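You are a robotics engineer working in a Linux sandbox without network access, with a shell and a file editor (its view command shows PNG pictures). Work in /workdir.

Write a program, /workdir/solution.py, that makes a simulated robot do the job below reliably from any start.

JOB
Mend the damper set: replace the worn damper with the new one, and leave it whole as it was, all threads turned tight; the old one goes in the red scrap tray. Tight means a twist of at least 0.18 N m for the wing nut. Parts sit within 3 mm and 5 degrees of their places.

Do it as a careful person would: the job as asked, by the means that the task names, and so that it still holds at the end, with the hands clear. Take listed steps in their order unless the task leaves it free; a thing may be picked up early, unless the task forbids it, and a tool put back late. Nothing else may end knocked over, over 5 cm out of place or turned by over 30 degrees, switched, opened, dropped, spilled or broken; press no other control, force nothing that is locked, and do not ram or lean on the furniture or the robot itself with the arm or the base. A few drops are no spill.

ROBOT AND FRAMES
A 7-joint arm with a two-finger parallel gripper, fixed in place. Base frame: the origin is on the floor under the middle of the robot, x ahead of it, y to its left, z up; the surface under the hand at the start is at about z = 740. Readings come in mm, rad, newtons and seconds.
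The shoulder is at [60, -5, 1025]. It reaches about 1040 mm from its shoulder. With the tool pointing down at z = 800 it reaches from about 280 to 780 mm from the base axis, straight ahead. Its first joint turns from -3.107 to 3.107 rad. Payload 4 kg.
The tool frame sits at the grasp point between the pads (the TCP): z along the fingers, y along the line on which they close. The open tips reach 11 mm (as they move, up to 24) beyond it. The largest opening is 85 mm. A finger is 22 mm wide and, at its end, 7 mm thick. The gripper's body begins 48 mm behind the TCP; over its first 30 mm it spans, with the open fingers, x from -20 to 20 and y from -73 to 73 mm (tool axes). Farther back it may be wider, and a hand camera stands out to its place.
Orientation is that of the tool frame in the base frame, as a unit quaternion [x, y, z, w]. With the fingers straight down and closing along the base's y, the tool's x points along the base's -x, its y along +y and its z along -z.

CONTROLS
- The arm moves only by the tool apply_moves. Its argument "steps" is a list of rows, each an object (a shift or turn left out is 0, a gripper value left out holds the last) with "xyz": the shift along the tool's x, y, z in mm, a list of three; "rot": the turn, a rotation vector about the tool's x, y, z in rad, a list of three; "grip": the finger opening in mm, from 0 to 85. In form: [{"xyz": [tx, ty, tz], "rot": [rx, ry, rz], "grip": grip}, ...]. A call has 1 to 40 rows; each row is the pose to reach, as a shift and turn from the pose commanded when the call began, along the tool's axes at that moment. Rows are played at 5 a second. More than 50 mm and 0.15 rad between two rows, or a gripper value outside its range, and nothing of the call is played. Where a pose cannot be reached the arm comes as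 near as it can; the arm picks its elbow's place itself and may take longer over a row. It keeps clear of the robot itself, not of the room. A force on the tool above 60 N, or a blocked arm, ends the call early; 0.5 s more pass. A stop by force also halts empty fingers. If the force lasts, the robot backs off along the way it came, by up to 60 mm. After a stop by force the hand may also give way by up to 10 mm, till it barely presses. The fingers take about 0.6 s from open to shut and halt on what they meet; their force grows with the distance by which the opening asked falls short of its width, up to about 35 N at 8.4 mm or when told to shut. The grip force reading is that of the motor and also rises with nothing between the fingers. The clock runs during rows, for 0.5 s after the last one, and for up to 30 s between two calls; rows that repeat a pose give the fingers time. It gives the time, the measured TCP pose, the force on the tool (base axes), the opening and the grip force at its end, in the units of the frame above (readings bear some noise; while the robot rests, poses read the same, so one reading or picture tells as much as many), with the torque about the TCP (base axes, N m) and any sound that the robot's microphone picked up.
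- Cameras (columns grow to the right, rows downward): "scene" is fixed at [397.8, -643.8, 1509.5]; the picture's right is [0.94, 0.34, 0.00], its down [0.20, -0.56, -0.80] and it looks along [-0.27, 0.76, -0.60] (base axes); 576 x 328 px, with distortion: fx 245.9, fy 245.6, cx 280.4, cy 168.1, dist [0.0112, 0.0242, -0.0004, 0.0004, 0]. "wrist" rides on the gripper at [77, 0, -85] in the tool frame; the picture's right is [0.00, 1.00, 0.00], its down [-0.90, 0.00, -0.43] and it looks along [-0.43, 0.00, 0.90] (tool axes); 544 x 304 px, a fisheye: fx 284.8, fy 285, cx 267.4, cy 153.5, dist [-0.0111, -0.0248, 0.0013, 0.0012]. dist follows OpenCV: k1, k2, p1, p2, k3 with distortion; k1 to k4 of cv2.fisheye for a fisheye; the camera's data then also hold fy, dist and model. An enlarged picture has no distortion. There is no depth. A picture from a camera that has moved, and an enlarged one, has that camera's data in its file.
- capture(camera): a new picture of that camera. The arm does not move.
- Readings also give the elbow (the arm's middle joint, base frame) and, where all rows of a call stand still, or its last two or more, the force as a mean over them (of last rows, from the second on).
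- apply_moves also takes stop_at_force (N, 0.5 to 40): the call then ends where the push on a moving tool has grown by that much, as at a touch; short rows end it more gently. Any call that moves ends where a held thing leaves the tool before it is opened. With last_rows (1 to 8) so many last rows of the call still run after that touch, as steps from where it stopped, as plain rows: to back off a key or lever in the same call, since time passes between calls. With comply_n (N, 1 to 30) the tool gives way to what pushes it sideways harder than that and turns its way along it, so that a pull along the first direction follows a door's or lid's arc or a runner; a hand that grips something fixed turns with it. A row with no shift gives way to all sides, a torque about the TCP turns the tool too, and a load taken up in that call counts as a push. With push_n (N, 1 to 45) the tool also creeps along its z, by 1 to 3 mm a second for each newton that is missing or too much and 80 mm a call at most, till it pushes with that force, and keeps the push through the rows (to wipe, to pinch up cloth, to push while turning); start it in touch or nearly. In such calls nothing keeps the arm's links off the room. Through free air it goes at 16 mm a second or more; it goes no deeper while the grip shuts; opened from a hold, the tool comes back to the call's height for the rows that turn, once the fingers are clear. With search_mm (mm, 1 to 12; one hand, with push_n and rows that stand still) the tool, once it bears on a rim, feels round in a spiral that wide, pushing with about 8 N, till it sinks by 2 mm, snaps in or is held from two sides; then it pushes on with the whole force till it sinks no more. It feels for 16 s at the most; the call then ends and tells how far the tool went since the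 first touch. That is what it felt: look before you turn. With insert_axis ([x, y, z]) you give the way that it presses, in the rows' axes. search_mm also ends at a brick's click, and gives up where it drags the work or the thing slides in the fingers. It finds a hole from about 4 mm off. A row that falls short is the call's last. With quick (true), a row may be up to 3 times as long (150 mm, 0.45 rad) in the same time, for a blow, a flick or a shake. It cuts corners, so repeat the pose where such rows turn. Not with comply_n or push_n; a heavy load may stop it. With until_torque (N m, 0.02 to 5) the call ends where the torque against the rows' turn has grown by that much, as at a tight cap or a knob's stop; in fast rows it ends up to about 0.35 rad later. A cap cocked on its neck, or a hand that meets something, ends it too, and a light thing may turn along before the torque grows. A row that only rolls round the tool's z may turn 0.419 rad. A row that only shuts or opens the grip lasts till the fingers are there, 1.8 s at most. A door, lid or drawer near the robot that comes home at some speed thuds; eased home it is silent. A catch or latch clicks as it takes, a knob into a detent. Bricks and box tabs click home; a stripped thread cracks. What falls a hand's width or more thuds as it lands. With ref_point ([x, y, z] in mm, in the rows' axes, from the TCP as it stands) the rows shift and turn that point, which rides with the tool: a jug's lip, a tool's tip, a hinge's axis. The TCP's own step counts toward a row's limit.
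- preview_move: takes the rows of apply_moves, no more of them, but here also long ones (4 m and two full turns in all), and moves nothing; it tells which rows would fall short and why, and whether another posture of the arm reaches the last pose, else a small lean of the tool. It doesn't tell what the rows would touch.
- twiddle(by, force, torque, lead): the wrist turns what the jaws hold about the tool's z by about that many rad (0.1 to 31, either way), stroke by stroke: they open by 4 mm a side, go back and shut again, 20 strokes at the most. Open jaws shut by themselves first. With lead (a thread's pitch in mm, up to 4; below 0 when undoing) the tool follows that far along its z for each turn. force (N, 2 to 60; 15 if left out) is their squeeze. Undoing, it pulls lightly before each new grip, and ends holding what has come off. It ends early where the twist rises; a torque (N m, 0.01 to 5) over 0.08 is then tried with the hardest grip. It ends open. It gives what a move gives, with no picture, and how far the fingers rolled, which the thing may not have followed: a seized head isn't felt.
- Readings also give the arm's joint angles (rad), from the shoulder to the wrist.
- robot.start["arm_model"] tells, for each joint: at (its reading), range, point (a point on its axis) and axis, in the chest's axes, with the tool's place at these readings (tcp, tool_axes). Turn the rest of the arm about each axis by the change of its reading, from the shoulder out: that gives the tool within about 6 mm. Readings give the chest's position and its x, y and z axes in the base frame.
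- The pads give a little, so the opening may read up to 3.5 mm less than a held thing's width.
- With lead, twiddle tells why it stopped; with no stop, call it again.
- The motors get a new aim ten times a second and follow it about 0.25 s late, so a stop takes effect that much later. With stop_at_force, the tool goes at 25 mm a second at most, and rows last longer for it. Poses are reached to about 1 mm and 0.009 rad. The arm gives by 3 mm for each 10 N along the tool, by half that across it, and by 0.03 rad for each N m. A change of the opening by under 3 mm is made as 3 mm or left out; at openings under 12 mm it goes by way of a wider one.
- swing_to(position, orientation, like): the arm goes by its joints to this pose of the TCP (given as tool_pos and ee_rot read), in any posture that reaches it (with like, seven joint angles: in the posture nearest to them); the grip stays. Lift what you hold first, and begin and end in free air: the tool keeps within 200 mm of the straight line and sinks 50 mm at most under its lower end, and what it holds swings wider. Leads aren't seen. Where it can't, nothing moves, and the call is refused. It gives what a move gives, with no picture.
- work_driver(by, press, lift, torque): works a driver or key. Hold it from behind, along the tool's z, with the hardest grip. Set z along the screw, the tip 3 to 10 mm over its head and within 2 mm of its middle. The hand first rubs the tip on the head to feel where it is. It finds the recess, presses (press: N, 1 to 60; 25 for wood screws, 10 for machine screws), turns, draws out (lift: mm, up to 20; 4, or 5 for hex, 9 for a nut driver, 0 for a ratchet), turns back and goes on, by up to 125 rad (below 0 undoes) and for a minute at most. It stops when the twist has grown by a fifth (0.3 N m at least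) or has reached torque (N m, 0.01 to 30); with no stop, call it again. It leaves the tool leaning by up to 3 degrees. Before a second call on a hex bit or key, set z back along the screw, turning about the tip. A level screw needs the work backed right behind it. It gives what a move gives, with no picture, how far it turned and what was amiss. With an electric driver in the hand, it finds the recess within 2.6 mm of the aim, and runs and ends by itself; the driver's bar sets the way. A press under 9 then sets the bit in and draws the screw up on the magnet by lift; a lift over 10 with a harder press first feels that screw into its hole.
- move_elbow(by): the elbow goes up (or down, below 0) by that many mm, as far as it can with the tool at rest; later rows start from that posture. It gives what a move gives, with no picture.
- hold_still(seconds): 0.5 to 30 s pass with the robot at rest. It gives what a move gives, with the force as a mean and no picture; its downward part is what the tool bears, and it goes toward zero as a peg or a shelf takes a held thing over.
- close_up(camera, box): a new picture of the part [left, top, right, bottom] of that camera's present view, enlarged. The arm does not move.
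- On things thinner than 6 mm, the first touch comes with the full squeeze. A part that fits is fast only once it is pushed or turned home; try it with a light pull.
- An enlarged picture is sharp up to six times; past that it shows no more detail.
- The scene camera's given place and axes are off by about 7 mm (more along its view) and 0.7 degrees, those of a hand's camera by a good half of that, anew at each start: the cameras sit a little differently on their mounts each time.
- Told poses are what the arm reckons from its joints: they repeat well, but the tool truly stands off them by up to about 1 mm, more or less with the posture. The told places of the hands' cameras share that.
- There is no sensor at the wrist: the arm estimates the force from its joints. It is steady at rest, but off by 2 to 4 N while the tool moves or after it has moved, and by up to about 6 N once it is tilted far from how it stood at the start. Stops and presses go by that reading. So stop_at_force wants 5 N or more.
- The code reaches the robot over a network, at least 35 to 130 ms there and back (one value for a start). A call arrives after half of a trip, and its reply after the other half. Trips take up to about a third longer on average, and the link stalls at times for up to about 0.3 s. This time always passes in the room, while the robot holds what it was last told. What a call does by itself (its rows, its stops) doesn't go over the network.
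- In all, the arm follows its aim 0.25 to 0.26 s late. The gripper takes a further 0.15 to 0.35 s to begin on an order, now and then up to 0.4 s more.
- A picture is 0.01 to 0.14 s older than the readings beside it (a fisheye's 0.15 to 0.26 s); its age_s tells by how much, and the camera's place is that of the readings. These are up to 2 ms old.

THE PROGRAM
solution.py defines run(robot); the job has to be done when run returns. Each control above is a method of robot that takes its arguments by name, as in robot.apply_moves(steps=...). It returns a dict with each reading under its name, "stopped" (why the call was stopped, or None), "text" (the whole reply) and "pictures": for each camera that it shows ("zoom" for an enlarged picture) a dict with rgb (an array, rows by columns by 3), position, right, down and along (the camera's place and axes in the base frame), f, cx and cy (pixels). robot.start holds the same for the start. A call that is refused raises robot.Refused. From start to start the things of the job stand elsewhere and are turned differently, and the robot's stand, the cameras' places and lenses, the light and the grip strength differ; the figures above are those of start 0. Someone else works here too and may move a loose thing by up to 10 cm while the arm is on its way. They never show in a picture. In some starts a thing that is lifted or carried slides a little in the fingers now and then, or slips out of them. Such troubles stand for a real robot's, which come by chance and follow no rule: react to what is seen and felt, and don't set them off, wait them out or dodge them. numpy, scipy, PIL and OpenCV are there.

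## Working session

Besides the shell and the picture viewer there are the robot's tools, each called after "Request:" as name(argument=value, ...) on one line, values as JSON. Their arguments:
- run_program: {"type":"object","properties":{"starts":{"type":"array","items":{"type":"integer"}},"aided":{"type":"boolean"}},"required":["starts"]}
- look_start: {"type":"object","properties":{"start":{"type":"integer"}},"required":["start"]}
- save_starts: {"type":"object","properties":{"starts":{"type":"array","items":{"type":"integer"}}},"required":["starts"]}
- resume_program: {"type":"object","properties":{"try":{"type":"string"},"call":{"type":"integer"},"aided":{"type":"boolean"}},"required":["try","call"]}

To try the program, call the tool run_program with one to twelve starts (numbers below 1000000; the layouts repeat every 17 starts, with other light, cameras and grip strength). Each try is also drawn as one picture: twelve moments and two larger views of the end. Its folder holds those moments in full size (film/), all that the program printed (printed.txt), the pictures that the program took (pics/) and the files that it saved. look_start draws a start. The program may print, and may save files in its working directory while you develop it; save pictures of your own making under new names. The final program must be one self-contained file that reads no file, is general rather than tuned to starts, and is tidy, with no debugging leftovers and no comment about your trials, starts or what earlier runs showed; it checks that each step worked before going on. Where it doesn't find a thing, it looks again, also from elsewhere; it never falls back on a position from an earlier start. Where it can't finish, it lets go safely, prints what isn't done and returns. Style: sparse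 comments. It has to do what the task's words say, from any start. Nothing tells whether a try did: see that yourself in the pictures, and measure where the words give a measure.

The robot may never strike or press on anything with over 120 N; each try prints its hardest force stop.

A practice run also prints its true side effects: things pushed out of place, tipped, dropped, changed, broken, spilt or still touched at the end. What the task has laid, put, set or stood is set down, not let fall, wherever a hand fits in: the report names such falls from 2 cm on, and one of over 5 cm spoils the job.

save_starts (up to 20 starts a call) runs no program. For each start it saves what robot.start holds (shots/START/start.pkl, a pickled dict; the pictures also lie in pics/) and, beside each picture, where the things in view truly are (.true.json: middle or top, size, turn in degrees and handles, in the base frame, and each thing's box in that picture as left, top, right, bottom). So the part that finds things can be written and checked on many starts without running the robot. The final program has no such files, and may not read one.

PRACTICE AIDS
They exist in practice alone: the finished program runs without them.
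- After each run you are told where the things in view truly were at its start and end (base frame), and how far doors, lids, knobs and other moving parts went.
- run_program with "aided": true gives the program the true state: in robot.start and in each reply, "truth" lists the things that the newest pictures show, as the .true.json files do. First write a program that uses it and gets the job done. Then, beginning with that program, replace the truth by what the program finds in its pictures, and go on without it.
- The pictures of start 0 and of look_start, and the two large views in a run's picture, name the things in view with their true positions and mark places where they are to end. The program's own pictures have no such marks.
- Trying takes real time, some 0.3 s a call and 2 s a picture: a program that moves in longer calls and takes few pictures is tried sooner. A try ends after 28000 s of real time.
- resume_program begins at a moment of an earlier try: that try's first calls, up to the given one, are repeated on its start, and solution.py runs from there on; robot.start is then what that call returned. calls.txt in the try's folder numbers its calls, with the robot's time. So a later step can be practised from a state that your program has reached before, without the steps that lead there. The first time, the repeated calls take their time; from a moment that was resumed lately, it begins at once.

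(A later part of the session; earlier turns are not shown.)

Request:
run_program(starts=[23,18,20,22,24,25,28,29,30,32], aided=true)

```text
start 23: the program ran to its end; ended at 1392 s after 863 calls; force stops 0; side effects: none; picture: runs/033_start23/film.png
truly, at the start (base frame, mm): damper middle [381.0, -580.0, 802.0], turned 180.0 degrees; damper middle [352.0, -580.0, 802.0], turned 180.0 degrees; damper middle [323.0, -580.0, 802.0], turned 180.0 degrees; new damper middle [77.0, -585.0, 751.0], turned -65.0 degrees; damper middle [265.0, -580.0, 802.0], turned 180.0 degrees; damper middle [236.0, -580.0, 802.0], turned 180.0 degrees; damper rail middle [310.0, -580.0, 848.0], turned -180.0 degrees; wing nut middle [418.0, -580.0, 865.0], turned -180.0 degrees; wing nut middle [202.0, -580.0, 865.0], turned -180.0 degrees; worn damper middle [294.0, -580.0, 802.0], turned 180.0 degrees; red scrap tray top [581.0, -560.0, 744.0], turned 28.0 degrees
truly, at the end (base frame, mm): damper middle [381.0, -580.0, 802.0], turned 180.0 degrees; damper middle [352.0, -580.0, 802.0], turned 180.0 degrees; damper middle [323.0, -580.0, 802.0], turned 180.0 degrees; new damper middle [295.0, -580.0, 802.0], turned -180.0 degrees; damper middle [265.0, -580.0, 802.0], turned 180.0 degrees; damper middle [236.0, -580.0, 802.0], turned 180.0 degrees; damper rail middle [309.0, -580.0, 848.0], turned 180.0 degrees; wing nut middle [418.0, -580.0, 865.0], turned 169.0 degrees; wing nut middle [202.0, -580.0, 865.0], turned -38.0 degrees; worn damper middle [580.0, -561.0, 755.0], turned -1.0 degrees; red scrap tray top [582.0, -561.0, 744.0], turned 28.0 degrees; scrap tray middle [582.0, -561.0, 752.0], turned -152.0 degrees; leaflet middle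 [446.0, -897.0, 873.0], turned -172.0 degrees; damper stand middle [67.0, -667.0, 766.0], turned 156.0 degrees
The damper set is mended.

start 18: the program ran to its end; ended at 1665 s after 1036 calls; force stops 0; side effects: none; picture: runs/033_start18/film.png
truly, at the start (base frame, mm): damper middle [331.0, -580.0, 802.0], turned 180.0 degrees; damper middle [302.0, -580.0, 802.0], turned 180.0 degrees; damper middle [273.0, -580.0, 802.0], turned 180.0 degrees; new damper middle [81.0, -598.0, 751.0], turned -81.0 degrees; damper middle [215.0, -580.0, 802.0], turned 180.0 degrees; damper middle [186.0, -580.0, 802.0], turned 180.0 degrees; damper rail middle [260.0, -580.0, 848.0], turned -180.0 degrees; wing nut middle [368.0, -580.0, 865.0], turned -180.0 degrees; wing nut middle [152.0, -580.0, 865.0], turned -180.0 degrees; worn damper middle [244.0, -580.0, 802.0], turned 180.0 degrees; red scrap tray top [500.0, -514.0, 744.0], turned 23.0 degrees
truly, at the end (base frame, mm): damper middle [331.0, -580.0, 802.0], turned 180.0 degrees; damper middle [302.0, -580.0, 802.0], turned 180.0 degrees; damper middle [273.0, -580.0, 802.0], turned 180.0 degrees; new damper middle [244.0, -580.0, 802.0], turned -180.0 degrees; damper middle [215.0, -580.0, 802.0], turned 180.0 degrees; damper middle [186.0, -580.0, 802.0], turned 180.0 degrees; damper rail middle [260.0, -580.0, 848.0], turned -180.0 degrees; wing nut middle [368.0, -580.0, 865.0], turned 162.0 degrees; wing nut middle [152.0, -580.0, 865.0], turned -79.0 degrees; worn damper middle [495.0, -519.0, 755.0], turned -135.0 degrees; red scrap tray top [498.0, -515.0, 744.0], turned 23.0 degrees; scrap tray middle [498.0, -515.0, 752.0], turned -157.0 degrees; leaflet middle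 [207.0, -870.0, 873.0], turned 170.0 degrees; damper stand middle [66.0, -513.0, 766.0], turned 161.0 degrees
The damper set is mended.

start 20: the program ran to its end; ended at 1366 s after 836 calls; force stops 0; side effects: none; picture: runs/033_start20/film.png
truly, at the start (base frame, mm): damper middle [680.0, 232.0, 802.0], turned -90.0 degrees; damper middle [680.0, 203.0, 802.0], turned -90.0 degrees; damper middle [680.0, 174.0, 802.0], turned -90.0 degrees; new damper middle [565.0, -73.0, 751.0], turned -44.0 degrees; damper middle [680.0, 116.0, 802.0], turned -90.0 degrees; damper middle [680.0, 87.0, 802.0], turned -90.0 degrees; damper rail middle [680.0, 160.0, 848.0], turned -90.0 degrees; wing nut middle [680.0, 268.0, 865.0], turned -90.0 degrees; wing nut middle [680.0, 52.0, 865.0], turned -90.0 degrees; worn damper middle [680.0, 145.0, 802.0], turned -90.0 degrees; red scrap tray top [662.0, 395.0, 744.0], turned 85.0 degrees
truly, at the end (base frame, mm): damper middle [680.0, 232.0, 802.0], turned -90.0 degrees; damper middle [680.0, 203.0, 802.0], turned -90.0 degrees; damper middle [680.0, 174.0, 802.0], turned -90.0 degrees; new damper middle [680.0, 145.0, 802.0], turned -90.0 degrees; damper middle [680.0, 116.0, 802.0], turned -90.0 degrees; damper middle [680.0, 87.0, 802.0], turned -90.0 degrees; damper rail middle [680.0, 160.0, 848.0], turned -90.0 degrees; wing nut middle [680.0, 268.0, 865.0], turned -114.0 degrees; wing nut middle [680.0, 52.0, 865.0], turned 2.0 degrees; worn damper middle [664.0, 387.0, 755.0], turned -37.0 degrees; red scrap tray top [662.0, 394.0, 744.0], turned 85.0 degrees; scrap tray middle [662.0, 394.0, 752.0], turned -95.0 degrees; leaflet middle [928.0, 232.0, 873.0], turned -97.0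 degrees; damper stand middle [702.0, -45.0, 766.0], turned -116.0 degrees
The damper set is mended.

start 22: the program ran to its end; ended at 1340 s after 837 calls; force stops 0; side effects: none; picture: runs/033_start22/film.png
truly, at the start (base frame, mm): damper middle [630.0, 182.0, 802.0], turned -90.0 degrees; damper middle [630.0, 153.0, 802.0], turned -90.0 degrees; damper middle [630.0, 124.0, 802.0], turned -90.0 degrees; new damper middle [605.0, -85.0, 764.0], turned 16.0 degrees; damper middle [630.0, 66.0, 802.0], turned -90.0 degrees; damper middle [630.0, 37.0, 802.0], turned -90.0 degrees; damper rail middle [630.0, 110.0, 848.0], turned -90.0 degrees; wing nut middle [630.0, 218.0, 865.0], turned -90.0 degrees; wing nut middle [630.0, 2.0, 865.0], turned -90.0 degrees; worn damper middle [630.0, 95.0, 802.0], turned -90.0 degrees; red scrap tray top [525.0, 335.0, 744.0], turned 104.0 degrees
truly, at the end (base frame, mm): damper middle [630.0, 182.0, 802.0], turned -90.0 degrees; damper middle [630.0, 153.0, 802.0], turned -90.0 degrees; damper middle [630.0, 124.0, 802.0], turned -90.0 degrees; new damper middle [630.0, 95.0, 802.0], turned -90.0 degrees; damper middle [630.0, 66.0, 802.0], turned -90.0 degrees; damper middle [630.0, 37.0, 802.0], turned -90.0 degrees; damper rail middle [630.0, 111.0, 848.0], turned -90.0 degrees; wing nut middle [630.0, 218.0, 865.0], turned 55.0 degrees; wing nut middle [630.0, 2.0, 865.0], turned -143.0 degrees; worn damper middle [532.0, 335.0, 755.0], turned -54.0 degrees; red scrap tray top [525.0, 334.0, 744.0], turned 104.0 degrees; scrap tray middle [525.0, 334.0, 752.0], turned -76.0 degrees; leaflet middle [932.0, 119.0, 873.0], turned -92.0 degrees; damper stand middle [664.0, -117.0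, 766.0], turned -57.0 degrees
The damper set is mended.

start 24: the program ran to its end; ended at 1439 s after 897 calls; force stops 0; side effects: none; picture: runs/033_start24/film.png
truly, at the start (base frame, mm): damper middle [630.0, 382.0, 802.0], turned -90.0 degrees; damper middle [630.0, 353.0, 802.0], turned -90.0 degrees; damper middle [630.0, 324.0, 802.0], turned -90.0 degrees; new damper middle [531.0, 163.0, 751.0], turned 16.0 degrees; damper middle [630.0, 266.0, 802.0], turned -90.0 degrees; damper middle [630.0, 237.0, 802.0], turned -90.0 degrees; damper rail middle [630.0, 310.0, 848.0], turned -90.0 degrees; wing nut middle [630.0, 418.0, 865.0], turned -90.0 degrees; wing nut middle [630.0, 202.0, 865.0], turned -90.0 degrees; worn damper middle [630.0, 295.0, 802.0], turned -90.0 degrees; red scrap tray top [517.0, 552.0, 744.0], turned 70.0 degrees; damper stand middle [631.0, 62.0, 766.0], turned -105.0 degrees; bass key block middle [612.0, -57.0, 784.0], turned -90.0 degrees; key slip middle [640.0, 1.0, 757.0], turned 0.0 degrees
truly, at the end (base frame, mm): damper middle [630.0, 382.0, 802.0], turned -90.0 degrees; damper middle [630.0, 353.0, 802.0], turned -90.0 degrees; damper middle [630.0, 324.0, 802.0], turned -90.0 degrees; new damper middle [630.0, 295.0, 802.0], turned -90.0 degrees; damper middle [630.0, 266.0, 802.0], turned -90.0 degrees; damper middle [630.0, 237.0, 802.0], turned -90.0 degrees; damper rail middle [630.0, 310.0, 848.0], turned -90.0 degrees; wing nut middle [630.0, 418.0, 865.0], turned -104.0 degrees; wing nut middle [630.0, 202.0, 865.0], turned 23.0 degrees; worn damper middle [520.0, 548.0, 755.0], turned -27.0 degrees; red scrap tray top [518.0, 552.0, 744.0], turned 70.0 degrees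; scrap tray middle [518.0, 552.0, 752.0], turned -110.0 degrees; leaflet middle [890.0, 370.0, 873.0], turned -99.0 degrees; damper stand middle [631.0, 62.0, 766.0], turned -105.0 degrees
The damper set is mended.

start 25: the program ran to its end; ended at 1693 s after 1078 calls; force stops 0; side effects: none; picture: runs/033_start25/film.png
truly, at the start (base frame, mm): damper middle [680.0, 231.0, 802.0], turned -90.0 degrees; damper middle [680.0, 202.0, 802.0], turned -90.0 degrees; damper middle [680.0, 173.0, 802.0], turned -90.0 degrees; new damper middle [737.0, -10.0, 751.0], turned 74.0 degrees; damper middle [680.0, 115.0, 802.0], turned -90.0 degrees; damper middle [680.0, 86.0, 802.0], turned -90.0 degrees; damper rail middle [680.0, 160.0, 848.0], turned -90.0 degrees; wing nut middle [680.0, 268.0, 865.0], turned -90.0 degrees; wing nut middle [680.0, 52.0, 865.0], turned -90.0 degrees; worn damper middle [680.0, 144.0, 802.0], turned -90.0 degrees; red scrap tray top [718.0, 429.0, 744.0], turned 87.0 degrees
truly, at the end (base frame, mm): damper middle [680.0, 231.0, 802.0], turned -90.0 degrees; damper middle [680.0, 202.0, 802.0], turned -90.0 degrees; damper middle [680.0, 173.0, 802.0], turned -90.0 degrees; new damper middle [680.0, 144.0, 802.0], turned -90.0 degrees; damper middle [680.0, 115.0, 802.0], turned -90.0 degrees; damper middle [680.0, 86.0, 802.0], turned -90.0 degrees; damper rail middle [680.0, 160.0, 848.0], turned -90.0 degrees; wing nut middle [680.0, 268.0, 865.0], turned -115.0 degrees; wing nut middle [680.0, 52.0, 865.0], turned 15.0 degrees; worn damper middle [716.0, 428.0, 755.0], turned -15.0 degrees; red scrap tray top [719.0, 429.0, 744.0], turned 87.0 degrees; scrap tray middle [719.0, 429.0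, 752.0], turned -93.0 degrees; leaflet middle [962.0, 113.0, 873.0], turned -92.0 degrees; damper stand middle [639.0, -59.0, 766.0], turned -127.0 degrees
The damper set is mended.

start 28: the program ran to its end; ended at 1450 s after 885 calls; force stops 0; side effects: none; picture: runs/033_start28/film.png
truly, at the start (base frame, mm): damper middle [630.0, 332.0, 802.0], turned -90.0 degrees; damper middle [630.0, 303.0, 802.0], turned -90.0 degrees; damper middle [630.0, 274.0, 802.0], turned -90.0 degrees; new damper middle [521.0, 57.0, 751.0], turned -20.0 degrees; damper middle [630.0, 216.0, 802.0], turned -90.0 degrees; damper middle [630.0, 187.0, 802.0], turned -90.0 degrees; damper rail middle [630.0, 260.0, 848.0], turned -90.0 degrees; wing nut middle [630.0, 368.0, 865.0], turned -90.0 degrees; wing nut middle [630.0, 152.0, 865.0], turned -90.0 degrees; worn damper middle [630.0, 245.0, 802.0], turned -90.0 degrees; red scrap tray top [578.0, 517.0, 744.0], turned 77.0 degrees
truly, at the end (base frame, mm): damper middle [630.0, 332.0, 802.0], turned -90.0 degrees; damper middle [630.0, 303.0, 802.0], turned -90.0 degrees; damper middle [630.0, 274.0, 802.0], turned -90.0 degrees; new damper middle [630.0, 245.0, 802.0], turned -90.0 degrees; damper middle [630.0, 216.0, 802.0], turned -90.0 degrees; damper middle [630.0, 187.0, 802.0], turned -90.0 degrees; damper rail middle [630.0, 260.0, 848.0], turned -90.0 degrees; wing nut middle [630.0, 368.0, 865.0], turned -103.0 degrees; wing nut middle [630.0, 152.0, 865.0], turned -121.0 degrees; worn damper middle [580.0, 514.0, 755.0], turned -24.0 degrees; red scrap tray top [578.0, 517.0, 744.0], turned 77.0 degrees; scrap tray middle [578.0, 517.0, 752.0], turned -103.0 degrees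; leaflet middle [915.0, 275.0, 873.0], turned -94.0 degrees; damper stand middle [625.0, 72.0, 766.0], turned -85.0 degrees
The damper set is mended.

start 29: the program ran to its end; ended at 1521 s after 925 calls; force stops 0; side effects: none; picture: runs/033_start29/film.png
truly, at the start (base frame, mm): damper middle [644.0, -247.0, 802.0], turned -135.0 degrees; damper middle [624.0, -267.0, 802.0], turned -135.0 degrees; damper middle [603.0, -288.0, 802.0], turned -135.0 degrees; new damper middle [415.0, -394.0, 751.0], turned 16.0 degrees; damper middle [562.0, -329.0, 802.0], turned -135.0 degrees; damper middle [542.0, -349.0, 802.0], turned -135.0 degrees; damper rail middle [594.0, -297.0, 848.0], turned -135.0 degrees; wing nut middle [670.0, -221.0, 865.0], turned -135.0 degrees; wing nut middle [518.0, -373.0, 865.0], turned -135.0 degrees; worn damper middle [583.0, -308.0, 802.0], turned -135.0 degrees; red scrap tray top [789.0, -82.0, 744.0], turned 22.0 degrees; scrap tray middle [789.0, -82.0, 752.0], turned -158.0 degrees; damper stand middle [453.0, -461.0, 766.0], turned -113.0 degrees
truly, at the end (base frame, mm): damper middle [644.0, -247.0, 802.0], turned -135.0 degrees; damper middle [624.0, -267.0, 802.0], turned -135.0 degrees; damper middle [603.0, -288.0, 802.0], turned -135.0 degrees; new damper middle [583.0, -308.0, 802.0], turned -135.0 degrees; damper middle [562.0, -329.0, 802.0], turned -135.0 degrees; damper middle [542.0, -349.0, 802.0], turned -135.0 degrees; damper rail middle [594.0, -297.0, 848.0], turned -135.0 degrees; wing nut middle [670.0, -221.0, 865.0], turned -179.0 degrees; wing nut middle [518.0, -373.0, 865.0], turned -11.0 degrees; worn damper middle [794.0, -84.0, 755.0], turned -68.0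 degrees; red scrap tray top [789.0, -83.0, 744.0], turned 22.0 degrees; scrap tray middle [789.0, -83.0, 752.0], turned -158.0 degrees; leaflet middle [912.0, -429.0, 873.0], turned -127.0 degrees; damper stand middle [453.0, -461.0, 766.0], turned -113.0 degrees
The damper set is mended.

start 30: the program ran to its end; ended at 1400 s after 884 calls; force stops 0; side effects: none; picture: runs/033_start30/film.png
truly, at the start (base frame, mm): damper middle [680.0, 232.0, 802.0], turned -90.0 degrees; damper middle [680.0, 203.0, 802.0], turned -90.0 degrees; damper middle [680.0, 174.0, 802.0], turned -90.0 degrees; new damper middle [578.0, 1.0, 751.0], turned 150.0 degrees; damper middle [680.0, 116.0, 802.0], turned -90.0 degrees; damper middle [680.0, 87.0, 802.0], turned -90.0 degrees; damper rail middle [680.0, 160.0, 848.0], turned -90.0 degrees; wing nut middle [680.0, 268.0, 865.0], turned -90.0 degrees; wing nut middle [680.0, 52.0, 865.0], turned -90.0 degrees; worn damper middle [680.0, 145.0, 802.0], turned -90.0 degrees; red scrap tray top [550.0, 392.0, 744.0], turned 108.0 degrees; key slip middle [690.0, -149.0, 757.0], turned 0.0 degrees; bass key block middle [662.0, -207.0, 784.0], turned -90.0 degrees; damper stand middle [768.0, -73.0, 766.0], turned -122.0 degrees
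truly, at the end (base frame, mm): damper middle [680.0, 232.0, 802.0], turned -90.0 degrees; damper middle [680.0, 203.0, 802.0], turned -90.0 degrees; damper middle [680.0, 174.0, 802.0], turned -90.0 degrees; new damper middle [680.0, 145.0, 802.0], turned -90.0 degrees; damper middle [680.0, 116.0, 802.0], turned -90.0 degrees; damper middle [680.0, 87.0, 802.0], turned -90.0 degrees; damper rail middle [680.0, 160.0, 848.0], turned -90.0 degrees; wing nut middle [680.0, 268.0, 865.0], turned 67.0 degrees; wing nut middle [680.0, 52.0, 865.0], turned 46.0 degrees; worn damper middle [554.0, 391.0, 755.0], turned -65.0 degrees; red scrap tray top [551.0, 391.0, 744.0], turned 108.0 degrees; scrap tray middle [551.0, 391.0, 752.0], turned -72.0 degrees; leaflet middle [986.0, 264.0, 873.0], turned -95.0 degrees; damper stand middle [768.0, -73.0, 766.0], turned -122.0 degrees
The damper set is mended.

start 32: the program ran to its end; ended at 1391 s after 874 calls; force stops 0; side effects: none; picture: runs/033_start32/film.png
truly, at the start (base frame, mm): damper middle [630.0, 381.0, 802.0], turned -90.0 degrees; damper middle [630.0, 352.0, 802.0], turned -90.0 degrees; damper middle [630.0, 323.0, 802.0], turned -90.0 degrees; new damper middle [635.0, 62.0, 764.0], turned -65.0 degrees; damper middle [630.0, 265.0, 802.0], turned -90.0 degrees; damper middle [630.0, 236.0, 802.0], turned -90.0 degrees; damper rail middle [630.0, 310.0, 848.0], turned -90.0 degrees; wing nut middle [630.0, 418.0, 865.0], turned -90.0 degrees; wing nut middle [630.0, 202.0, 865.0], turned -90.0 degrees; worn damper middle [630.0, 294.0, 802.0], turned -90.0 degrees; red scrap tray top [609.0, 569.0, 744.0], turned 69.0 degrees
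truly, at the end (base frame, mm): damper middle [630.0, 381.0, 802.0], turned -90.0 degrees; damper middle [630.0, 352.0, 802.0], turned -90.0 degrees; damper middle [630.0, 323.0, 802.0], turned -90.0 degrees; new damper middle [630.0, 295.0, 802.0], turned -90.0 degrees; damper middle [630.0, 265.0, 802.0], turned -90.0 degrees; damper middle [630.0, 236.0, 802.0], turned -90.0 degrees; damper rail middle [630.0, 310.0, 848.0], turned -90.0 degrees; wing nut middle [630.0, 418.0, 865.0], turned -102.0 degrees; wing nut middle [630.0, 202.0, 865.0], turned 59.0 degrees; worn damper middle [610.0, 573.0, 755.0], turned 5.0 degrees; red scrap tray top [610.0, 570.0, 744.0], turned 69.0 degrees; scrap tray middle [610.0, 570.0, 752.0], turned -111.0 degrees; leaflet middle [930.0, 404.0, 873.0], turned -85.0 degrees; damper stand middle [537.0, 112.0, 766.0], turned -58.0 degrees
The damper set is mended.
```

```bash
cd /workdir; ls; cat dev/sum.sh; wc -l src/*.py; dev/sum.sh 033 | head -150
```

```text
build.sh
dev
pics
runs
shots
solution.py
src
src_027
src_mid
start0
summ.py
#!/bin/sh
# usage: sum.sh NNN : troubles and tightening per run
for d in /workdir/runs/$1_start*; do echo "== $(basename $d) $(tail -1 $d/log.txt | cut -c1-40)"; grep 'TROUBLE\|SOUND\|left the' $d/log.txt | sed 's/; the commanded.*//; s/stopped in //' | cut -c1-150 | head -${2:-8};  grep -A1 'spin -0.16' $d/log.txt | grep -o 'T \[[^]]*\]\|opened.*' | awk '{printf "%s ",$NF}'; grep 'TRUE slot new' $d/log.txt | tail -1 | cut -d' ' -f8-; done
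  104 src/a_head.py
  115 src/b_shape.py
  202 src/c_vision.py
  147 src/d_models.py
  202 src/e_find.py
  257 src/f_arm.py
  139 src/g_parts.py
  232 src/h_bench.py
  222 src/i_hands.py
  306 src/j_job.py
 1926 total
== 033_start18 [1035 1663s] STEP <lambda> []
[528 829s] STOP play<line<go row 5: the held thing left the tool
[528 829s] TROUBLE check_hold<play<line<go a part slipped out of the fingers
[528 829s] TROUBLE attempt<run<run a part slipped out of the fingers
[640 1022s] TROUBLE reach_for<take<fetch<rail_back the rail is not where it was
[640 1022s] TROUBLE attempt<run<run the rail is not where it was
[707 1132s] STOP play<line<go row 5: the held thing left the tool
[707 1132s] TROUBLE check_hold<play<line<go a part slipped out of the fingers
[707 1132s] TROUBLE attempt<run<run a part slipped out of the fingers
0.26] -0.08 0.27] -0.12 0.64] -0.1 0.62] -0.01 damper [244.0, -580.0, 802.0] -180.0 0
== 033_start20 [835 1364s] STEP <lambda> []
0.41] -0.01 0.41] 0.0 0.38] -0.02 1.05] -0.08 0.44] -0.1 damper [680.0, 145.0, 802.0] -90.0 1
== 033_start22 [836 1338s] STEP <lambda> []
0.22] -0.03 0.45] -0.05 0.62] -0.09 damper [630.0, 95.0, 802.0] -90.0 0
== 033_start23 [860 1390s] STEP <lambda> []
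[69 115s] TROUBLE swing<go<reach_for<take the arm finds no way
[69 115s] TROUBLE attempt<run<run the arm finds no way
[94 155s] TROUBLE swing<go<reach_for<take the arm finds no way
[94 155s] TROUBLE attempt<run<run the arm finds no way
0.51] -0.04 ] -0.02 damper [295.0, -580.0, 802.0] -180.0 1
== 033_start24 [896 1437s] STEP <lambda> []
[612 938s] TROUBLE reach_for<take<fetch<nut_on the wing nut is not where it was
[612 938s] TROUBLE attempt<run<run the wing nut is not where it was
0.57] 0.13 ] 0.22 ] 0.08 1.03] 0.16 0.69] 0.2 damper [630.0, 295.0, 802.0] -90.0 0
== 033_start25 [1077 1691s] STEP <lambda> []
[530 818s] STOP play<line<go row 8: the held thing left the tool
[530 818s] TROUBLE check_hold<play<line<go a part slipped out of the fingers
[530 818s] TROUBLE attempt<run<run a part slipped out of the fingers
[603 935s] STOP play<go<insert row 4: the held thing left the tool
[603 935s] TROUBLE check_hold<play<go<insert a part slipped out of the fingers
[603 935s] TROUBLE attempt<run<run a part slipped out of the fingers
0.36] 0.01 0.39] -0.01 1.04] 0.08 0.51] -0.08 damper [680.0, 144.0, 802.0] -90.0 0
== 033_start28 [884 1448s] STEP <lambda> []
[567 914s] TROUBLE reach_for<take<fetch<rail_back the rail is not where it was
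[567 914s] TROUBLE attempt<run<run the rail is not where it was
0.68] 0.12 0.61] 0.09 damper [630.0, 245.0, 802.0] -90.0 0
== 033_start29 [924 1519s] STEP <lambda> []
[95 153s] STOP play<line<go row 7: the held thing left the tool
[95 153s] TROUBLE check_hold<play<line<go a part slipped out of the fingers
[95 153s] TROUBLE attempt<run<run a part slipped out of the fingers
[665 1057s] STOP play<line<go row 3: the held thing left the tool
[665 1057s] TROUBLE check_hold<play<line<go a part slipped out of the fingers
[665 1057s] TROUBLE attempt<run<run a part slipped out of the fingers
] -0.26 ] -0.19 damper [583.0, -308.0, 802.0] -135.0 1
== 033_start30 [882 1398s] STEP <lambda> []
[7 14s] TROUBLE swing<go<view<view the arm finds no way
[7 14s] TROUBLE attempt<run<run the arm finds no way
[98 150s] TROUBLE go<lay<put_down<lay_ready the way up is barred
[98 150s] TROUBLE attempt<run<run the way up is barred
[99 152s] TROUBLE go<view<view<looks_bare the way up is barred
[99 152s] TROUBLE attempt<run<run the way up is barred
0.76] 0.11 0.73] 0.11 damper [680.0, 145.0, 802.0] -90.0 0
== 033_start32 [873 1389s] STEP <lambda> []
[560 878s] TROUBLE reach_for<take<fetch<rail_back the rail is not where it was
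[560 878s] TROUBLE attempt<run<run the rail is not where it was
0.62] 0.1 0.65] -0.06 damper [630.0, 295.0, 802.0] -90.0 1
```

```bash
cd /workdir; cat src/a_head.py src/b_shape.py src/c_vision.py src/d_models.py
```

```text
"""Replaces the worn damper of the damper set.

Lengths are in mm, angles in rad. A pose is a pair (position, rotation matrix).
"""
from contextlib import suppress
from copy import copy
from functools import cached_property, lru_cache, partial

import cv2
import numpy as np
from scipy import ndimage
from scipy.optimize import least_squares
from scipy.spatial import KDTree
from scipy.spatial.transform import Rotation

PI = np.pi
EX, EY, EZ = np.eye(3)
TABLE = 740.0


class Trouble(Exception):
    """A step that cannot be finished."""


def vec(*v):
    return np.array(v, float)


def norm(v):
    return np.linalg.norm(v, axis=-1)


def unit(v):
    return v / np.maximum(norm(v), 1e-9)[..., None]


def turn(w):
    return cv2.Rodrigues(np.asarray(w, float))[0]


def rotvec(R):
    return Rotation.from_matrix(R).as_rotvec()


def wrap(a, period=2 * PI):
    return (a + period / 2) % period - period / 2


def ramp(x, lo, hi):
    return np.clip((x - lo) / (hi - lo), 0, 1)


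def heading(v):
    return float(np.arctan2(v[1], v[0]))


def put(pose, points):
    return points @ pose[1].T + pose[0]


def chain(a, b):
    return put(a, b[0]), a[1] @ b[1]


def inverse(pose):
    return -pose[0] @ pose[1], pose[1].T


def nudge(pose, x):
    return pose[0] + x[:3], turn(x[3:6]) @ pose[1]


def raised(pose, dz):
    return pose[0] + dz * EZ, pose[1]


def level(x, y, yaw=0.0, height=0.0):
    return vec(x, y, TABLE + height), turn(yaw * EZ)


def swivel(pose, point, w):
    """The pose turned by w, in its own axes, about one of its points."""
    return chain(pose, (point - turn(w) @ point, turn(w)))


def stepwise(start, goal, step, angle):
    (p, R), w = start, rotvec(goal[1] @ start[1].T)
    n = int(max(norm(goal[0] - p) / step, norm(w) / angle)) + 1
    return [(p + (goal[0] - p) * k / n, turn(w * k / n) @ R) for k in range(1, n + 1)]


def cheapest(options):
    return min(options, key=lambda option: option[0], default=(np.inf, None))


def lattice(*axes):
    return np.stack(np.meshgrid(*axes, indexing="ij"), -1).reshape(-1, len(axes)).astype(float)


def pointing(yaw, tilt=0.0):
    """Tool axes with the camera on the side `yaw`; a tilt swings the fingers that way and lifts the camera."""
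    return turn(yaw * EZ) @ turn(-tilt * EY) @ np.diag([1.0, -1.0, -1.0])


# ---------------------------------------------------------------- shapes

class Shape:
    """A union of convex prisms, with samples along the edges that show in pictures."""

    def __init__(self, step=2.0, most=100):
        self.step, self.most = step, most
        self.solids = []
        self.rows = []

    def _edge(self, points, tangent, n1, n2, radius=0.0, outline=False):
        for p, t in zip(points, np.broadcast_to(tangent, points.shape)):
            self.rows.append(np.r_[p, t, n1, n2, radius, outline])

    def _spread(self, a, b):
        n = np.clip(int(norm(b - a) / self.step + 0.37), 1, self.most)
        return a + np.outer((np.arange(n) + 0.5) / n, b - a)

    def prism(self, polygon, lo, hi, axes=np.eye(3), origin=0.0, edges=True, rounded=()):
        """A counter-clockwise polygon in the first two axes, drawn out along the third."""
        polygon = np.array(polygon, float)
        low, high = (np.c_[polygon, np.full(len(polygon), w)] @ axes + origin for w in (lo, hi))
        side = unit(np.roll(polygon, -1, 0) - polygon)
        out = np.c_[side[:, 1], -side[:, 0], 0 * side[:, 0]] @ axes
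        normals = np.vstack([out, -axes[2], axes[2]])
        offsets = (normals * np.vstack([low, low[0], high[0]])).sum(1)
        self.solids.append((normals, offsets, np.vstack([low, high])))
        for i in range(len(polygon) if edges else 0):
            j = (i + 1) % len(polygon)
            for ring, cap in ((low, -axes[2]), (high, axes[2])):
                self._edge(self._spread(ring[i], ring[j]), unit(ring[j] - ring[i]), out[i], cap)
            self._edge(self._spread(low[i], high[i]), axes[2], out[i - 1], out[i], outline=i in rounded)

    def box(self, x, y, z, edges=True):
        self.prism([(x[0], y[0]), (x[1], y[0]), (x[1], y[1]), (x[0], y[1])], *z, edges=edges)

    def rod(self, a, b, radius, edges=True):
        a, b = vec(*a), vec(*b)
        w = unit(b - a)
        u = unit(np.cross(w, np.eye(3)[np.argmin(abs(w))]))
        angles = np.arange(10) * PI / 5
        circle = radius * np.c_[np.cos(angles), np.sin(angles)]
        self.prism(circle, 0, norm(b - a), np.array([u, np.cross(w, u), w]), a, edges=False)
        for r in (radius, -radius) if edges else ():
            self._edge(self._spread(a, b), w, 0 * w, 0 * w, r)

    def ring(self, centre, radius, facing=1, wall=0):
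        """A level circle; wall is +1 for the rim of a rod, -1 for the rim of a hole."""
        for a in np.linspace(0, 2 * PI, max(16, int(2 * PI * radius / self.step + 0.37)), endpoint=False):
            out = vec(np.cos(a), np.sin(a), 0)
            self._edge((centre + radius * out)[None], np.cross(EZ, out), facing * EZ, out if wall > 0 else facing * EZ)

    def knob(self, centre, radius, count):
        """The outline of an upright rod's round end, counted several times."""
        for tangent in (EX, -EX, EY, -EY):
            self._edge(np.tile(centre, (count, 1)), tangent, 0 * EZ, 0 * EZ, radius)

    def add(self, other, pose, edges=True):
        p, R = pose
        for normals, offsets, corners in other.solids:
            self.solids.append((normals @ R.T, offsets + normals @ R.T @ p, put(pose, corners)))
        for row in other.rows if edges else ():
            self.rows.append(np.r_[put(pose, row[:3]), (row[3:12].reshape(3, 3) @ R.T).ravel(), row[12:]])
        return self

    def done(self):
        rows = np.array(self.rows).reshape(-1, 14)
        self.points, self.tangents, self.n1, self.n2 = (rows[:, i:i + 3] for i in (0, 3, 6, 9))
        self.radii, self.outline = rows[:, 12], rows[:, 13] > 0
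        self.corners = np.vstack([solid[2] for solid in self.solids])
        return self

    def samples(self, eye, which=slice(None)):
        points = self.points[which]
        return points + self.radii[which, None] * unit(np.cross(self.tangents[which], points - eye))

    def facing(self, eye):
        view = unit(eye - self.points)
        a, b = (view * self.n1).sum(1), (view * self.n2).sum(1)
        crease = np.where(self.outline, a * b < 0, np.maximum(a, b) > 0.06)
        return np.where(self.radii != 0, abs((view * self.tangents).sum(1)) < 0.97, crease)

    def hides(self, eye, points, grow=-0.12):
        hidden = np.zeros(len(points), bool)
        rays = points - eye
        for normals, offsets, _ in self.solids:
            rate = rays @ normals.T
            t = (offsets + grow - normals @ eye) / np.where(abs(rate) < 1e-9, 1e-9, rate)
            inward = rate <= -1e-9
            hidden |= np.where(inward, t, 0).max(1) < np.where(inward, 1, t).min(1).clip(None, 1)
        return hidden

    def gap(self, points):
        """A lower bound on each point's distance from the shape; negative inside."""
        return np.min([(points @ normals.T - offsets).max(1) for normals, offsets, _ in self.solids], 0)

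    def scatter(self, nearest, farthest):
        """Random points within that range of distances from the shape."""
        points = np.random.default_rng(0).uniform(self.corners.min(0) - 7, self.corners.max(0) + 7, (20000, 3))
        gap = self.gap(points)
        return points[(gap > nearest) & (gap < farthest)]

    @cached_property
    def body(self):
        return self.scatter(-np.inf, 0)

    @cached_property
    def middle(self):
        return self.body.mean(0)

    @cached_property
    def radius(self):
        return norm(self.corners - self.middle).max()


# ---------------------------------------------------------------- pictures

CAMERA_AXES = np.array([[0, 1, 0], [-0.9026, 0, -0.4305], [-0.4305, 0, 0.9026]]).T
CAMERA_AXES = Rotation.from_matrix(CAMERA_AXES).as_matrix()
CAMERA_PLACE = vec(77, 0, -84)
MOUNT_SPREAD = vec(4, 4, 4, 0.008, 0.008, 0.008, 0.003)


class Shot:
    """A picture with its camera. A hand camera's mount is corrected by the shared array `mount`."""

    def __init__(self, picture, tool_pos=None, opening=85.0, mount=None, table=None):
        self.rgb = picture["rgb"]
        self.size = vec(*self.rgb.shape[1::-1])
        self.focal = vec(picture["f"], picture.get("fy", picture["f"]))
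        self.centre = vec(picture["cx"], picture["cy"])
        self.lens, self.dist = picture.get("model"), picture.get("dist")
        axes = Rotation.from_matrix(np.array([picture[k] for k in ("right", "down", "along")]).T).as_matrix()
        self.fixed = vec(*picture["position"]), axes
        self.tool = None if tool_pos is None else (vec(*tool_pos), axes @ CAMERA_AXES.T)
        self.opening = round(opening)
        self.mount = np.zeros(7) if mount is None else mount
        self.table = self.table_colour() if table is None else table

    @cached_property
    def tone(self):
        return cv2.GaussianBlur(np.sqrt(self.rgb.astype(np.float32) + 6) * 16, (0, 0), 0.8)

    @cached_property
    def logs(self):
        r, g, b = cv2.split(np.log(cv2.GaussianBlur(self.rgb.astype(np.float32), (0, 0), 0.7) + 8))
        return np.dstack([r - g, b - g, (r + g + b) / 3])

    def table_colour(self):
        points = lattice(np.arange(-900, 900, 15), np.arange(-900, 900, 15), [TABLE])
        seen = lookup(self.logs, self.project(points[self.sees(points)]))
        return np.median(seen[seen[:, 0] < np.percentile(seen[:, 0], 10) + 0.05], 0)

    @cached_property
    def paint(self):
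        """How well each pixel suits each colour, judged against the green of the table."""
        red, blue, light = cv2.split(self.logs - self.table)
        glare = ramp(np.float32(self.rgb.min(2)), 225, 245)
        grey = ramp(red, 0.09, 0.16) * ramp(red, 0.34, 0.28) * ramp(blue, -0.06, -0.01)
        return dict(green=ramp(abs(red), 0.15, 0.08), other=ramp(abs(red), 0.08, 0.15),
                    white=np.maximum(grey * ramp(blue, 0.2, 0.14) * ramp(light, -0.15, 0.15), glare),
                    gold=ramp(red, 0.15, 0.25) * ramp(blue, -0.16, -0.3), red=ramp(red, 0.6, 0.8),
                    felt=ramp(red, -0.15, -0.35))

    @cached_property
    def green(self):
        return cv2.erode(cv2.medianBlur(np.float32(self.paint["green"] > 0.5), 3), np.ones((3, 3)))

    @cached_property
    def lit(self):
        return np.float32(self.logs[..., 2] > np.median(self.logs[self.green > 0, 2]) - 0.25)

    def camera(self, mount=None, tool=None):
        if self.tool is None:
            return self.fixed
        mount = self.mount if mount is None else mount
        return chain(tool or self.tool, nudge((CAMERA_PLACE, CAMERA_AXES), mount))

    @property
    def eye(self):
        return self.camera()[0]

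    def project(self, points, mount=None, tool=None):
        eye, axes = self.camera(mount, tool)
        local = (points - eye) @ axes
        flat = local[..., :2] / np.maximum(local[..., 2:], 1e-3)
        if self.lens:
            r = np.maximum(norm(flat), 1e-9)[..., None]
            k = self.dist
            if self.lens == "fisheye":
                a = np.arctan(r)
                flat = flat * a / r * (1 + a ** 2 * (k[0] + a ** 2 * (k[1] + a ** 2 * (k[2] + a ** 2 * k[3]))))
            else:
                flat = flat * (1 + k[0] * r ** 2 + k[1] * r ** 4)
        return self.centre + flat * self.focal * (1 + (self.mount if mount is None else mount)[6])

    def from_tool(self):
        """The same picture, with the tool's frame as its world."""
        shot = copy(self)
        shot.tool = np.zeros(3), np.eye(3)
        return shot

    def colour(self, name, points):
        return lookup(self.paint[name], self.project(points)) * self.sees(points)

    def inside(self, uv, margin=2):
        return ((uv > margin) & (uv < self.size - 1 - margin)).all(-1)

    def sees(self, points, margin=2):
        """Which points are in the picture and not behind the fingers."""
        flat = points.reshape(-1, 3)
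        seen = self.inside(self.project(flat), margin)
        if self.tool is not None:
            back = inverse(self.tool)
            seen[seen] = ~fingers(self.opening).hides(put(back, self.eye), put(back, flat[seen]), 1.0)
        return seen.reshape(points.shape[:-1])


def lookup(image, uv):
    flat = uv.reshape(-1, 2).astype(np.float32)
    count = len(flat)
    grid = np.resize(flat, (count // 1024 + 1, 1024, 2)) if count else np.zeros((1, 1024, 2), np.float32)
    values = cv2.remap(image, grid, None, cv2.INTER_LINEAR, borderMode=cv2.BORDER_REPLICATE)
    return values.reshape((-1,) + image.shape[2:])[:count].reshape(uv.shape[:-1] + image.shape[2:])


def visible_edges(shot, shape, pose, others=()):
    """The edge samples in sight, and how many to judge by, so that a pose buried in other things cannot score."""
    eye = put(inverse(pose), shot.eye)
    which = np.flatnonzero(shape.facing(eye))
    which = which[shot.sees(put(pose, shape.samples(eye, which)), 4)]
    local = shape.samples(eye, which)
    hidden = shape.hides(eye, local)
    in_the_open = (~hidden).sum()
    for other, other_pose in others:
        back = inverse(other_pose)
        hidden |= other.hides(put(back, shot.eye), put(back, put(pose, local)), 0.5)
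    return which[~hidden], local[~hidden], max((~hidden).sum(), 0.4 * in_the_open)


def match_edges(shot, shape, pose, reach, others=()):
    """Finds each visible edge sample in the picture, within about `reach` mm of where it should be."""
    which, local, tried = visible_edges(shot, shape, pose, others)
    points = put(pose, local)
    uv = shot.project(points)
    along = unit(shot.project(points + 0.1 * shape.tangents[which] @ pose[1].T) - uv)
    across = along[:, ::-1] * [1, -1]
    scale = shot.focal[0] / norm(points - shot.eye)
    sigma = np.maximum(reach * scale / 2, 0.9)
    span = int(2.5 * sigma.max(initial=1)) + 3
    steps = np.arange(-span, span + 1)
    line = uv[:, None] + steps[:, None] * across[:, None]
    smear = np.clip(0.25 * scale, 0.7, 2.0)[:, None, None] * along[:, None]
    profile = np.mean([lookup(shot.tone, line + k * smear) for k in range(-2, 3)], 0)
    slope = norm(np.gradient(profile, axis=1))
    middle = slope[:, 1:-1]
    peak = (middle >= slope[:, :-2]) & (middle > slope[:, 2:]) & (middle > 2.5)
    merit = peak * np.minimum(middle, 20) * np.exp(-0.5 * (steps[1:-1] / sigma[:, None]) ** 2)
    best, rows = merit.argmax(1), np.arange(len(uv))
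    a, b, c = (slope[rows, best + k] for k in range(3))
    shift = steps[best + 1] + 0.5 * (a - c) / np.minimum(a - 2 * b + c, -1e-6)
    found = (merit[rows, best] > 0) & (abs(shift) < 2.5 * sigma)
    return dict(which=which[found], local=local[found], uv=(uv + shift[:, None] * across)[found],
                across=across[found], weight=np.minimum(b / 10, 1)[found], sigma=sigma[found],
                scale=scale[found], shift=shift[found], tried=tried)


def agreement(matches):
    """The share of edge samples that have an edge right where they should."""
    close = sum((abs(m["shift"]) < np.maximum(0.25 * m["scale"], 0.8)).sum() for m in matches)
    return close / max(sum(m["tried"] for m in matches), 20)


def fit(shots, shape, pose, spread, reaches, others=(), calibrate=False, play=0.25):
    """Aligns a shape with the edges in the shots and returns its pose and their agreement.

    spread is how far the pose may be off (3 shifts, 3 turns); play is the arm's error from shot to shot.
    """
    mount = shots[0].mount
    wobble = np.tile(vec(1, 1, 1, 0.002, 0.002, 0.002) * (play if len(shots) > 1 else 1e-4), len(shots))
    prior = np.r_[spread, MOUNT_SPREAD if calibrate else np.full(7, 1e-6), wobble]
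    x = np.zeros(len(prior))
    x[6:13] = mount
    aim = np.zeros(len(prior))
    aim[6:13] = 0 if calibrate else mount
    tools = [shot.tool for shot in shots]

    def residual(i, m, y):
        tool = tools[i] and nudge(tools[i], y[13 + 6 * i:])
        uv = shots[i].project(put(nudge(pose, y), m["local"]), y[6:13], tool)
        return ((uv - m["uv"]) * m["across"]).sum(1)

    def match(reach):
        for i, shot in enumerate(shots):
            shot.tool = tools[i] and nudge(tools[i], x[13 + 6 * i:])
        return [match_edges(shot, shape, nudge(pose, x), reach, others) for shot in shots]

    for reach in reaches:
        matches = match(reach)
        for _ in range(3):
            H, g = np.diag(prior ** -2.0), (x - aim) / prior ** 2
            for i, m in enumerate(matches):
                free = np.r_[0:13 if calibrate else 6, 13 + 6 * i:19 + 6 * i]
                r = residual(i, m, x)
                J = np.array([residual(i, m, x + 1e-5 * (np.arange(len(x)) == k)) - r for k in free]).T / 1e-5
                w = m["weight"] / (1 + (r / (0.6 * m["sigma"])) ** 2) / (1.5 * m["sigma"]) ** 2
                H[np.ix_(free, free)] += J.T @ (w[:, None] * J)
                g[free] += J.T @ (w * r)
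            x -= np.linalg.solve(H, g)
        if calibrate:
            mount[:] = x[6:13]
    score = agreement(match(0.3))
    for shot, tool in zip(shots, tools):
        shot.tool = tool
    return nudge(pose, x), score


# ---------------------------------------------------------------- the parts
# The set's frame lies on the table under the rail's middle, with y along the rail.
# A damper's frame lies between the ends of its head, z up, with the wire on its -y side.

SIDE_VIEW, END_VIEW = np.array([EX, EZ, -EY]), np.array([EY, EZ, EX])
SLOTS = [(vec(0, -68.6 + 29 * i, 84.6), np.eye(3)) for i in range(6)]
WIRE_END = vec(0, -13.5, -56.4)
GUIDE_TOP, STRING_TOP, RAIL_SEAT, RAIL_TOP, STUD_TOP, STUD_Y = 57.5, 74.3, 100.0, 116.0, 122.0, 108.0
TRAY_FLOOR, THREAD_PITCH = 4.0, 1.0


def damper_shape(step):
    shape = Shape(step)
    outline = [(-27, -3.4), (27, -3.4), (27, 3.5), (19.7, 8.9), (7.9, 11.2), (-7.9, 11.2), (-19.7, 8.9), (-27, 3.5)]
    shape.prism(outline, -5.7, 5.7, SIDE_VIEW, rounded=(3, 4, 5, 6))
    for x in ((7.9, 26.9), (-26.9, -7.9)):
        shape.prism([(-5.7, -3.4), (-5.7, -5.4), (-0.9, -17.4), (0.9, -17.4), (5.7, -5.4), (5.7, -3.4)], *x, END_VIEW)
    shape.rod((0, -5.7, 3.9), (0, -11.5, 3.9), 1.1)
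    shape.rod((0, -11.5, 3.9), (0, -13.5, 1.9), 1.1, False)
    shape.rod((0, -13.5, 1.9), WIRE_END, 1.1)
    shape.knob(WIRE_END, 1.1, int(12 / step ** 2))
    return shape.done()


def nut_shape():
    shape = Shape(0.8)
    shape.rod((0, 0, 0), (0, 0, 9), 7)
    for z, facing in ((9, 1), (0, -1)):
        shape.ring(z * EZ, 7, facing, wall=1)
        shape.ring(z * EZ, 3.13, facing)
    for s in (1, -1):
        shape.prism([(7, 0), (16, 8.9), (15.6, 17.9), (9.1, 17.9), (5.2, 9)], -1.57, 1.57, SIDE_VIEW * [[s], [1], [s]])
    return shape.done()


def rail_shape():
    shape = Shape(1.2, 18)
    shape.box((-8.9, 8.9), (-120.9, 120.9), (4.1, 16))
    shape.box((-8, 8), (-89.5, 89.5), (0, 4.1), False)
    shape.step = 0.7
    for y in (STUD_Y, -STUD_Y):
        shape.ring(vec(0, y, 16), 3.4)
        shape.ring(vec(0, y, 4.1), 3.4, -1)
    return shape.done()


def frame_shape(fine=True):
    shape = Shape(4.0)
    shape.box((-103, 103), (-135, 135), (0, 12.3))
    shape.box((-11, 11), (-99.5, 99.5), (44.5, GUIDE_TOP), fine)
    for s in (1, -1):
        shape.box(sorted((s * 78.8, s * 100)), (-104, 104), (12.3, 67.8))
        shape.rod((0, s * STUD_Y, 12.3), (0, s * STUD_Y, 104), 6.9)
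        shape.rod((0, s * STUD_Y, 104), (0, s * STUD_Y, STUD_TOP - 2), 2.85, fine)
        shape.rod((0, s * STUD_Y, STUD_TOP - 2), (0, s * STUD_Y, STUD_TOP), 1.95, False)
        if fine:
            shape.ring(vec(0, s * STUD_Y, 104), 6.9, wall=1)
            shape.ring(vec(0, s * STUD_Y, STUD_TOP), 1.95, wall=1)
    for (_, y, _), _ in SLOTS if fine else ():
        shape.ring(vec(0, y + WIRE_END[1], GUIDE_TOP), 5.15)
        for side in (y - 4.5, y + 4.5):
            shape.rod((-91, side, 72.9), (91, side, 72.9), 1.4)
            for x in (-94.3, 94.3):
                shape.rod((x, side, 67.8), (x, side, 79), 2.6)
                shape.ring(vec(x, side, 79), 2.6, wall=1)
    return shape


@lru_cache(None)
def set_shape(slots, rail, fine=True):
    shape, damper = frame_shape(fine), damper_shape(4.0)
    for i in slots:
        shape.add(damper, SLOTS[i], fine)
    if rail:
        shape.add(RAIL, (RAIL_SEAT * EZ, np.eye(3)))
    return shape.done()


def stud_shape():
    shape = Shape(0.4)
    shape.rod((0, 0, RAIL_TOP - STUD_TOP), (0, 0, -2), 2.85)
    shape.rod((0, 0, -2), (0, 0, 0), 1.95, False)
    shape.ring(0 * EZ, 1.95, wall=1)
    return shape.done()


@lru_cache(None)
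def bulk_shape(rail, nuts):
    """Bounds of the whole set as seen from above, for keeping the hand off it."""
    boxes = [((-103, 103), (-135, 135), 12.3), ((-91, 91), (-75, 83), STRING_TOP), ((-11, 11), (-100, 100), GUIDE_TOP),
             ((-27, 27), (-84, 83), 96)]
    for s, nut in zip((-1, 1), nuts):
        boxes += [((78 * s, 100 * s), (-104, 104), 68), ((91 * s, 97 * s), (-76, 84), 79),
                  ((-7, 7), (101 * s, 115 * s), 104), ((-4, 4), (104 * s, 112 * s), STUD_TOP)]
        boxes += [((-9, 9), (0, 121 * s), RAIL_TOP)] * rail + [((-16, 16), (92 * s, 124 * s), 134)] * nut
    shape = Shape()
    for x, y, top in boxes:
        shape.box(sorted(x), sorted(y), (0, top), False)
    return shape.done()


def tray_shape():
    shape = Shape()
    shape.box((-65, 65), (-75, 75), (0, TRAY_FLOOR), False)
    for s in (1, -1):
        shape.box(sorted((s * 58, s * 67)), (-77, 77), (0, 26), False)
        shape.box((-67, 67), sorted((s * 68, s * 77)), (0, 26), False)
    return shape.done()


def tip_reach(opening):
    return np.interp(opening, [0, 14, 30, 44, 54, 70, 85], [24, 24, 23.2, 21.6, 19.8, 16, 11])


@lru_cache(None)
def fingers(opening):
    """Generous bounds of what the fingers hide from the hand camera."""
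    shape, tip, h = Shape(), tip_reach(opening), opening / 2
    for s in (1, -1):
        shape.box((-11, 11), sorted((s * (h + 0.3), s * (h + 8))), (tip - 38, tip), False)
        shape.box((-8, 8), sorted((s * (h + 7), s * (h + 17))), (tip - 38, tip - 3), False)
        shape.box((-19, 19), sorted((s * max(h - 30, 0), s * (h + 42))), (-70, tip - 40), False)
    return shape.done()


@lru_cache(None)
def hand_points(opening):
    """Points on the outside of the hand, its camera and the wrist, in the tool's frame."""
    tip, h = tip_reach(opening), opening / 2
    knuckle = max(65, h + 32)
    rings = (43, -85), (43, -105), (43, -130), (43, -170), (43, -220), (65, -270), (72, -310), (65, -350), (30, -380)
    side = np.vstack([lattice(np.linspace(-11, 11, 12), [h + 0.5], [tip]),
                      lattice([-11, 0, 11], [h + 0.5, h + 7.5], tip - vec(0, 3, 6, 12, 20, 29, 38)),
                      lattice([-8, 0, 8], [h + 16], tip - vec(11, 20, 29)),
                      lattice([-14, 0, 14], [h + 8, h + 19, h + 30], tip - vec(38, 52)),
                      lattice([-20, -7, 7, 20], np.linspace(0, knuckle, 7), [-48]),
                      lattice([-20, -7, 7, 20], [knuckle], [-60, -72, -84]),
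                      lattice([-58, -47], [0, 12, 24], [-80, -100, -120]),
                      lattice([80], [0, 22, 45], [-130, -155]),
                      [(x, y, z) for x, z in ((67, -91), (78, -86), (88, -81), (93, -92), (98, -104)) for y in (0, 7, 14)],
                      [(r * np.cos(a), r * np.sin(a), z) for a in np.linspace(0, PI, 10) for r, z in rings]])
    return np.vstack([side, side * [1, -1, 1]])


DAMPER, NUT, RAIL, STUD, TRAY = damper_shape(1.2), nut_shape(), rail_shape(), stud_shape(), tray_shape()
```

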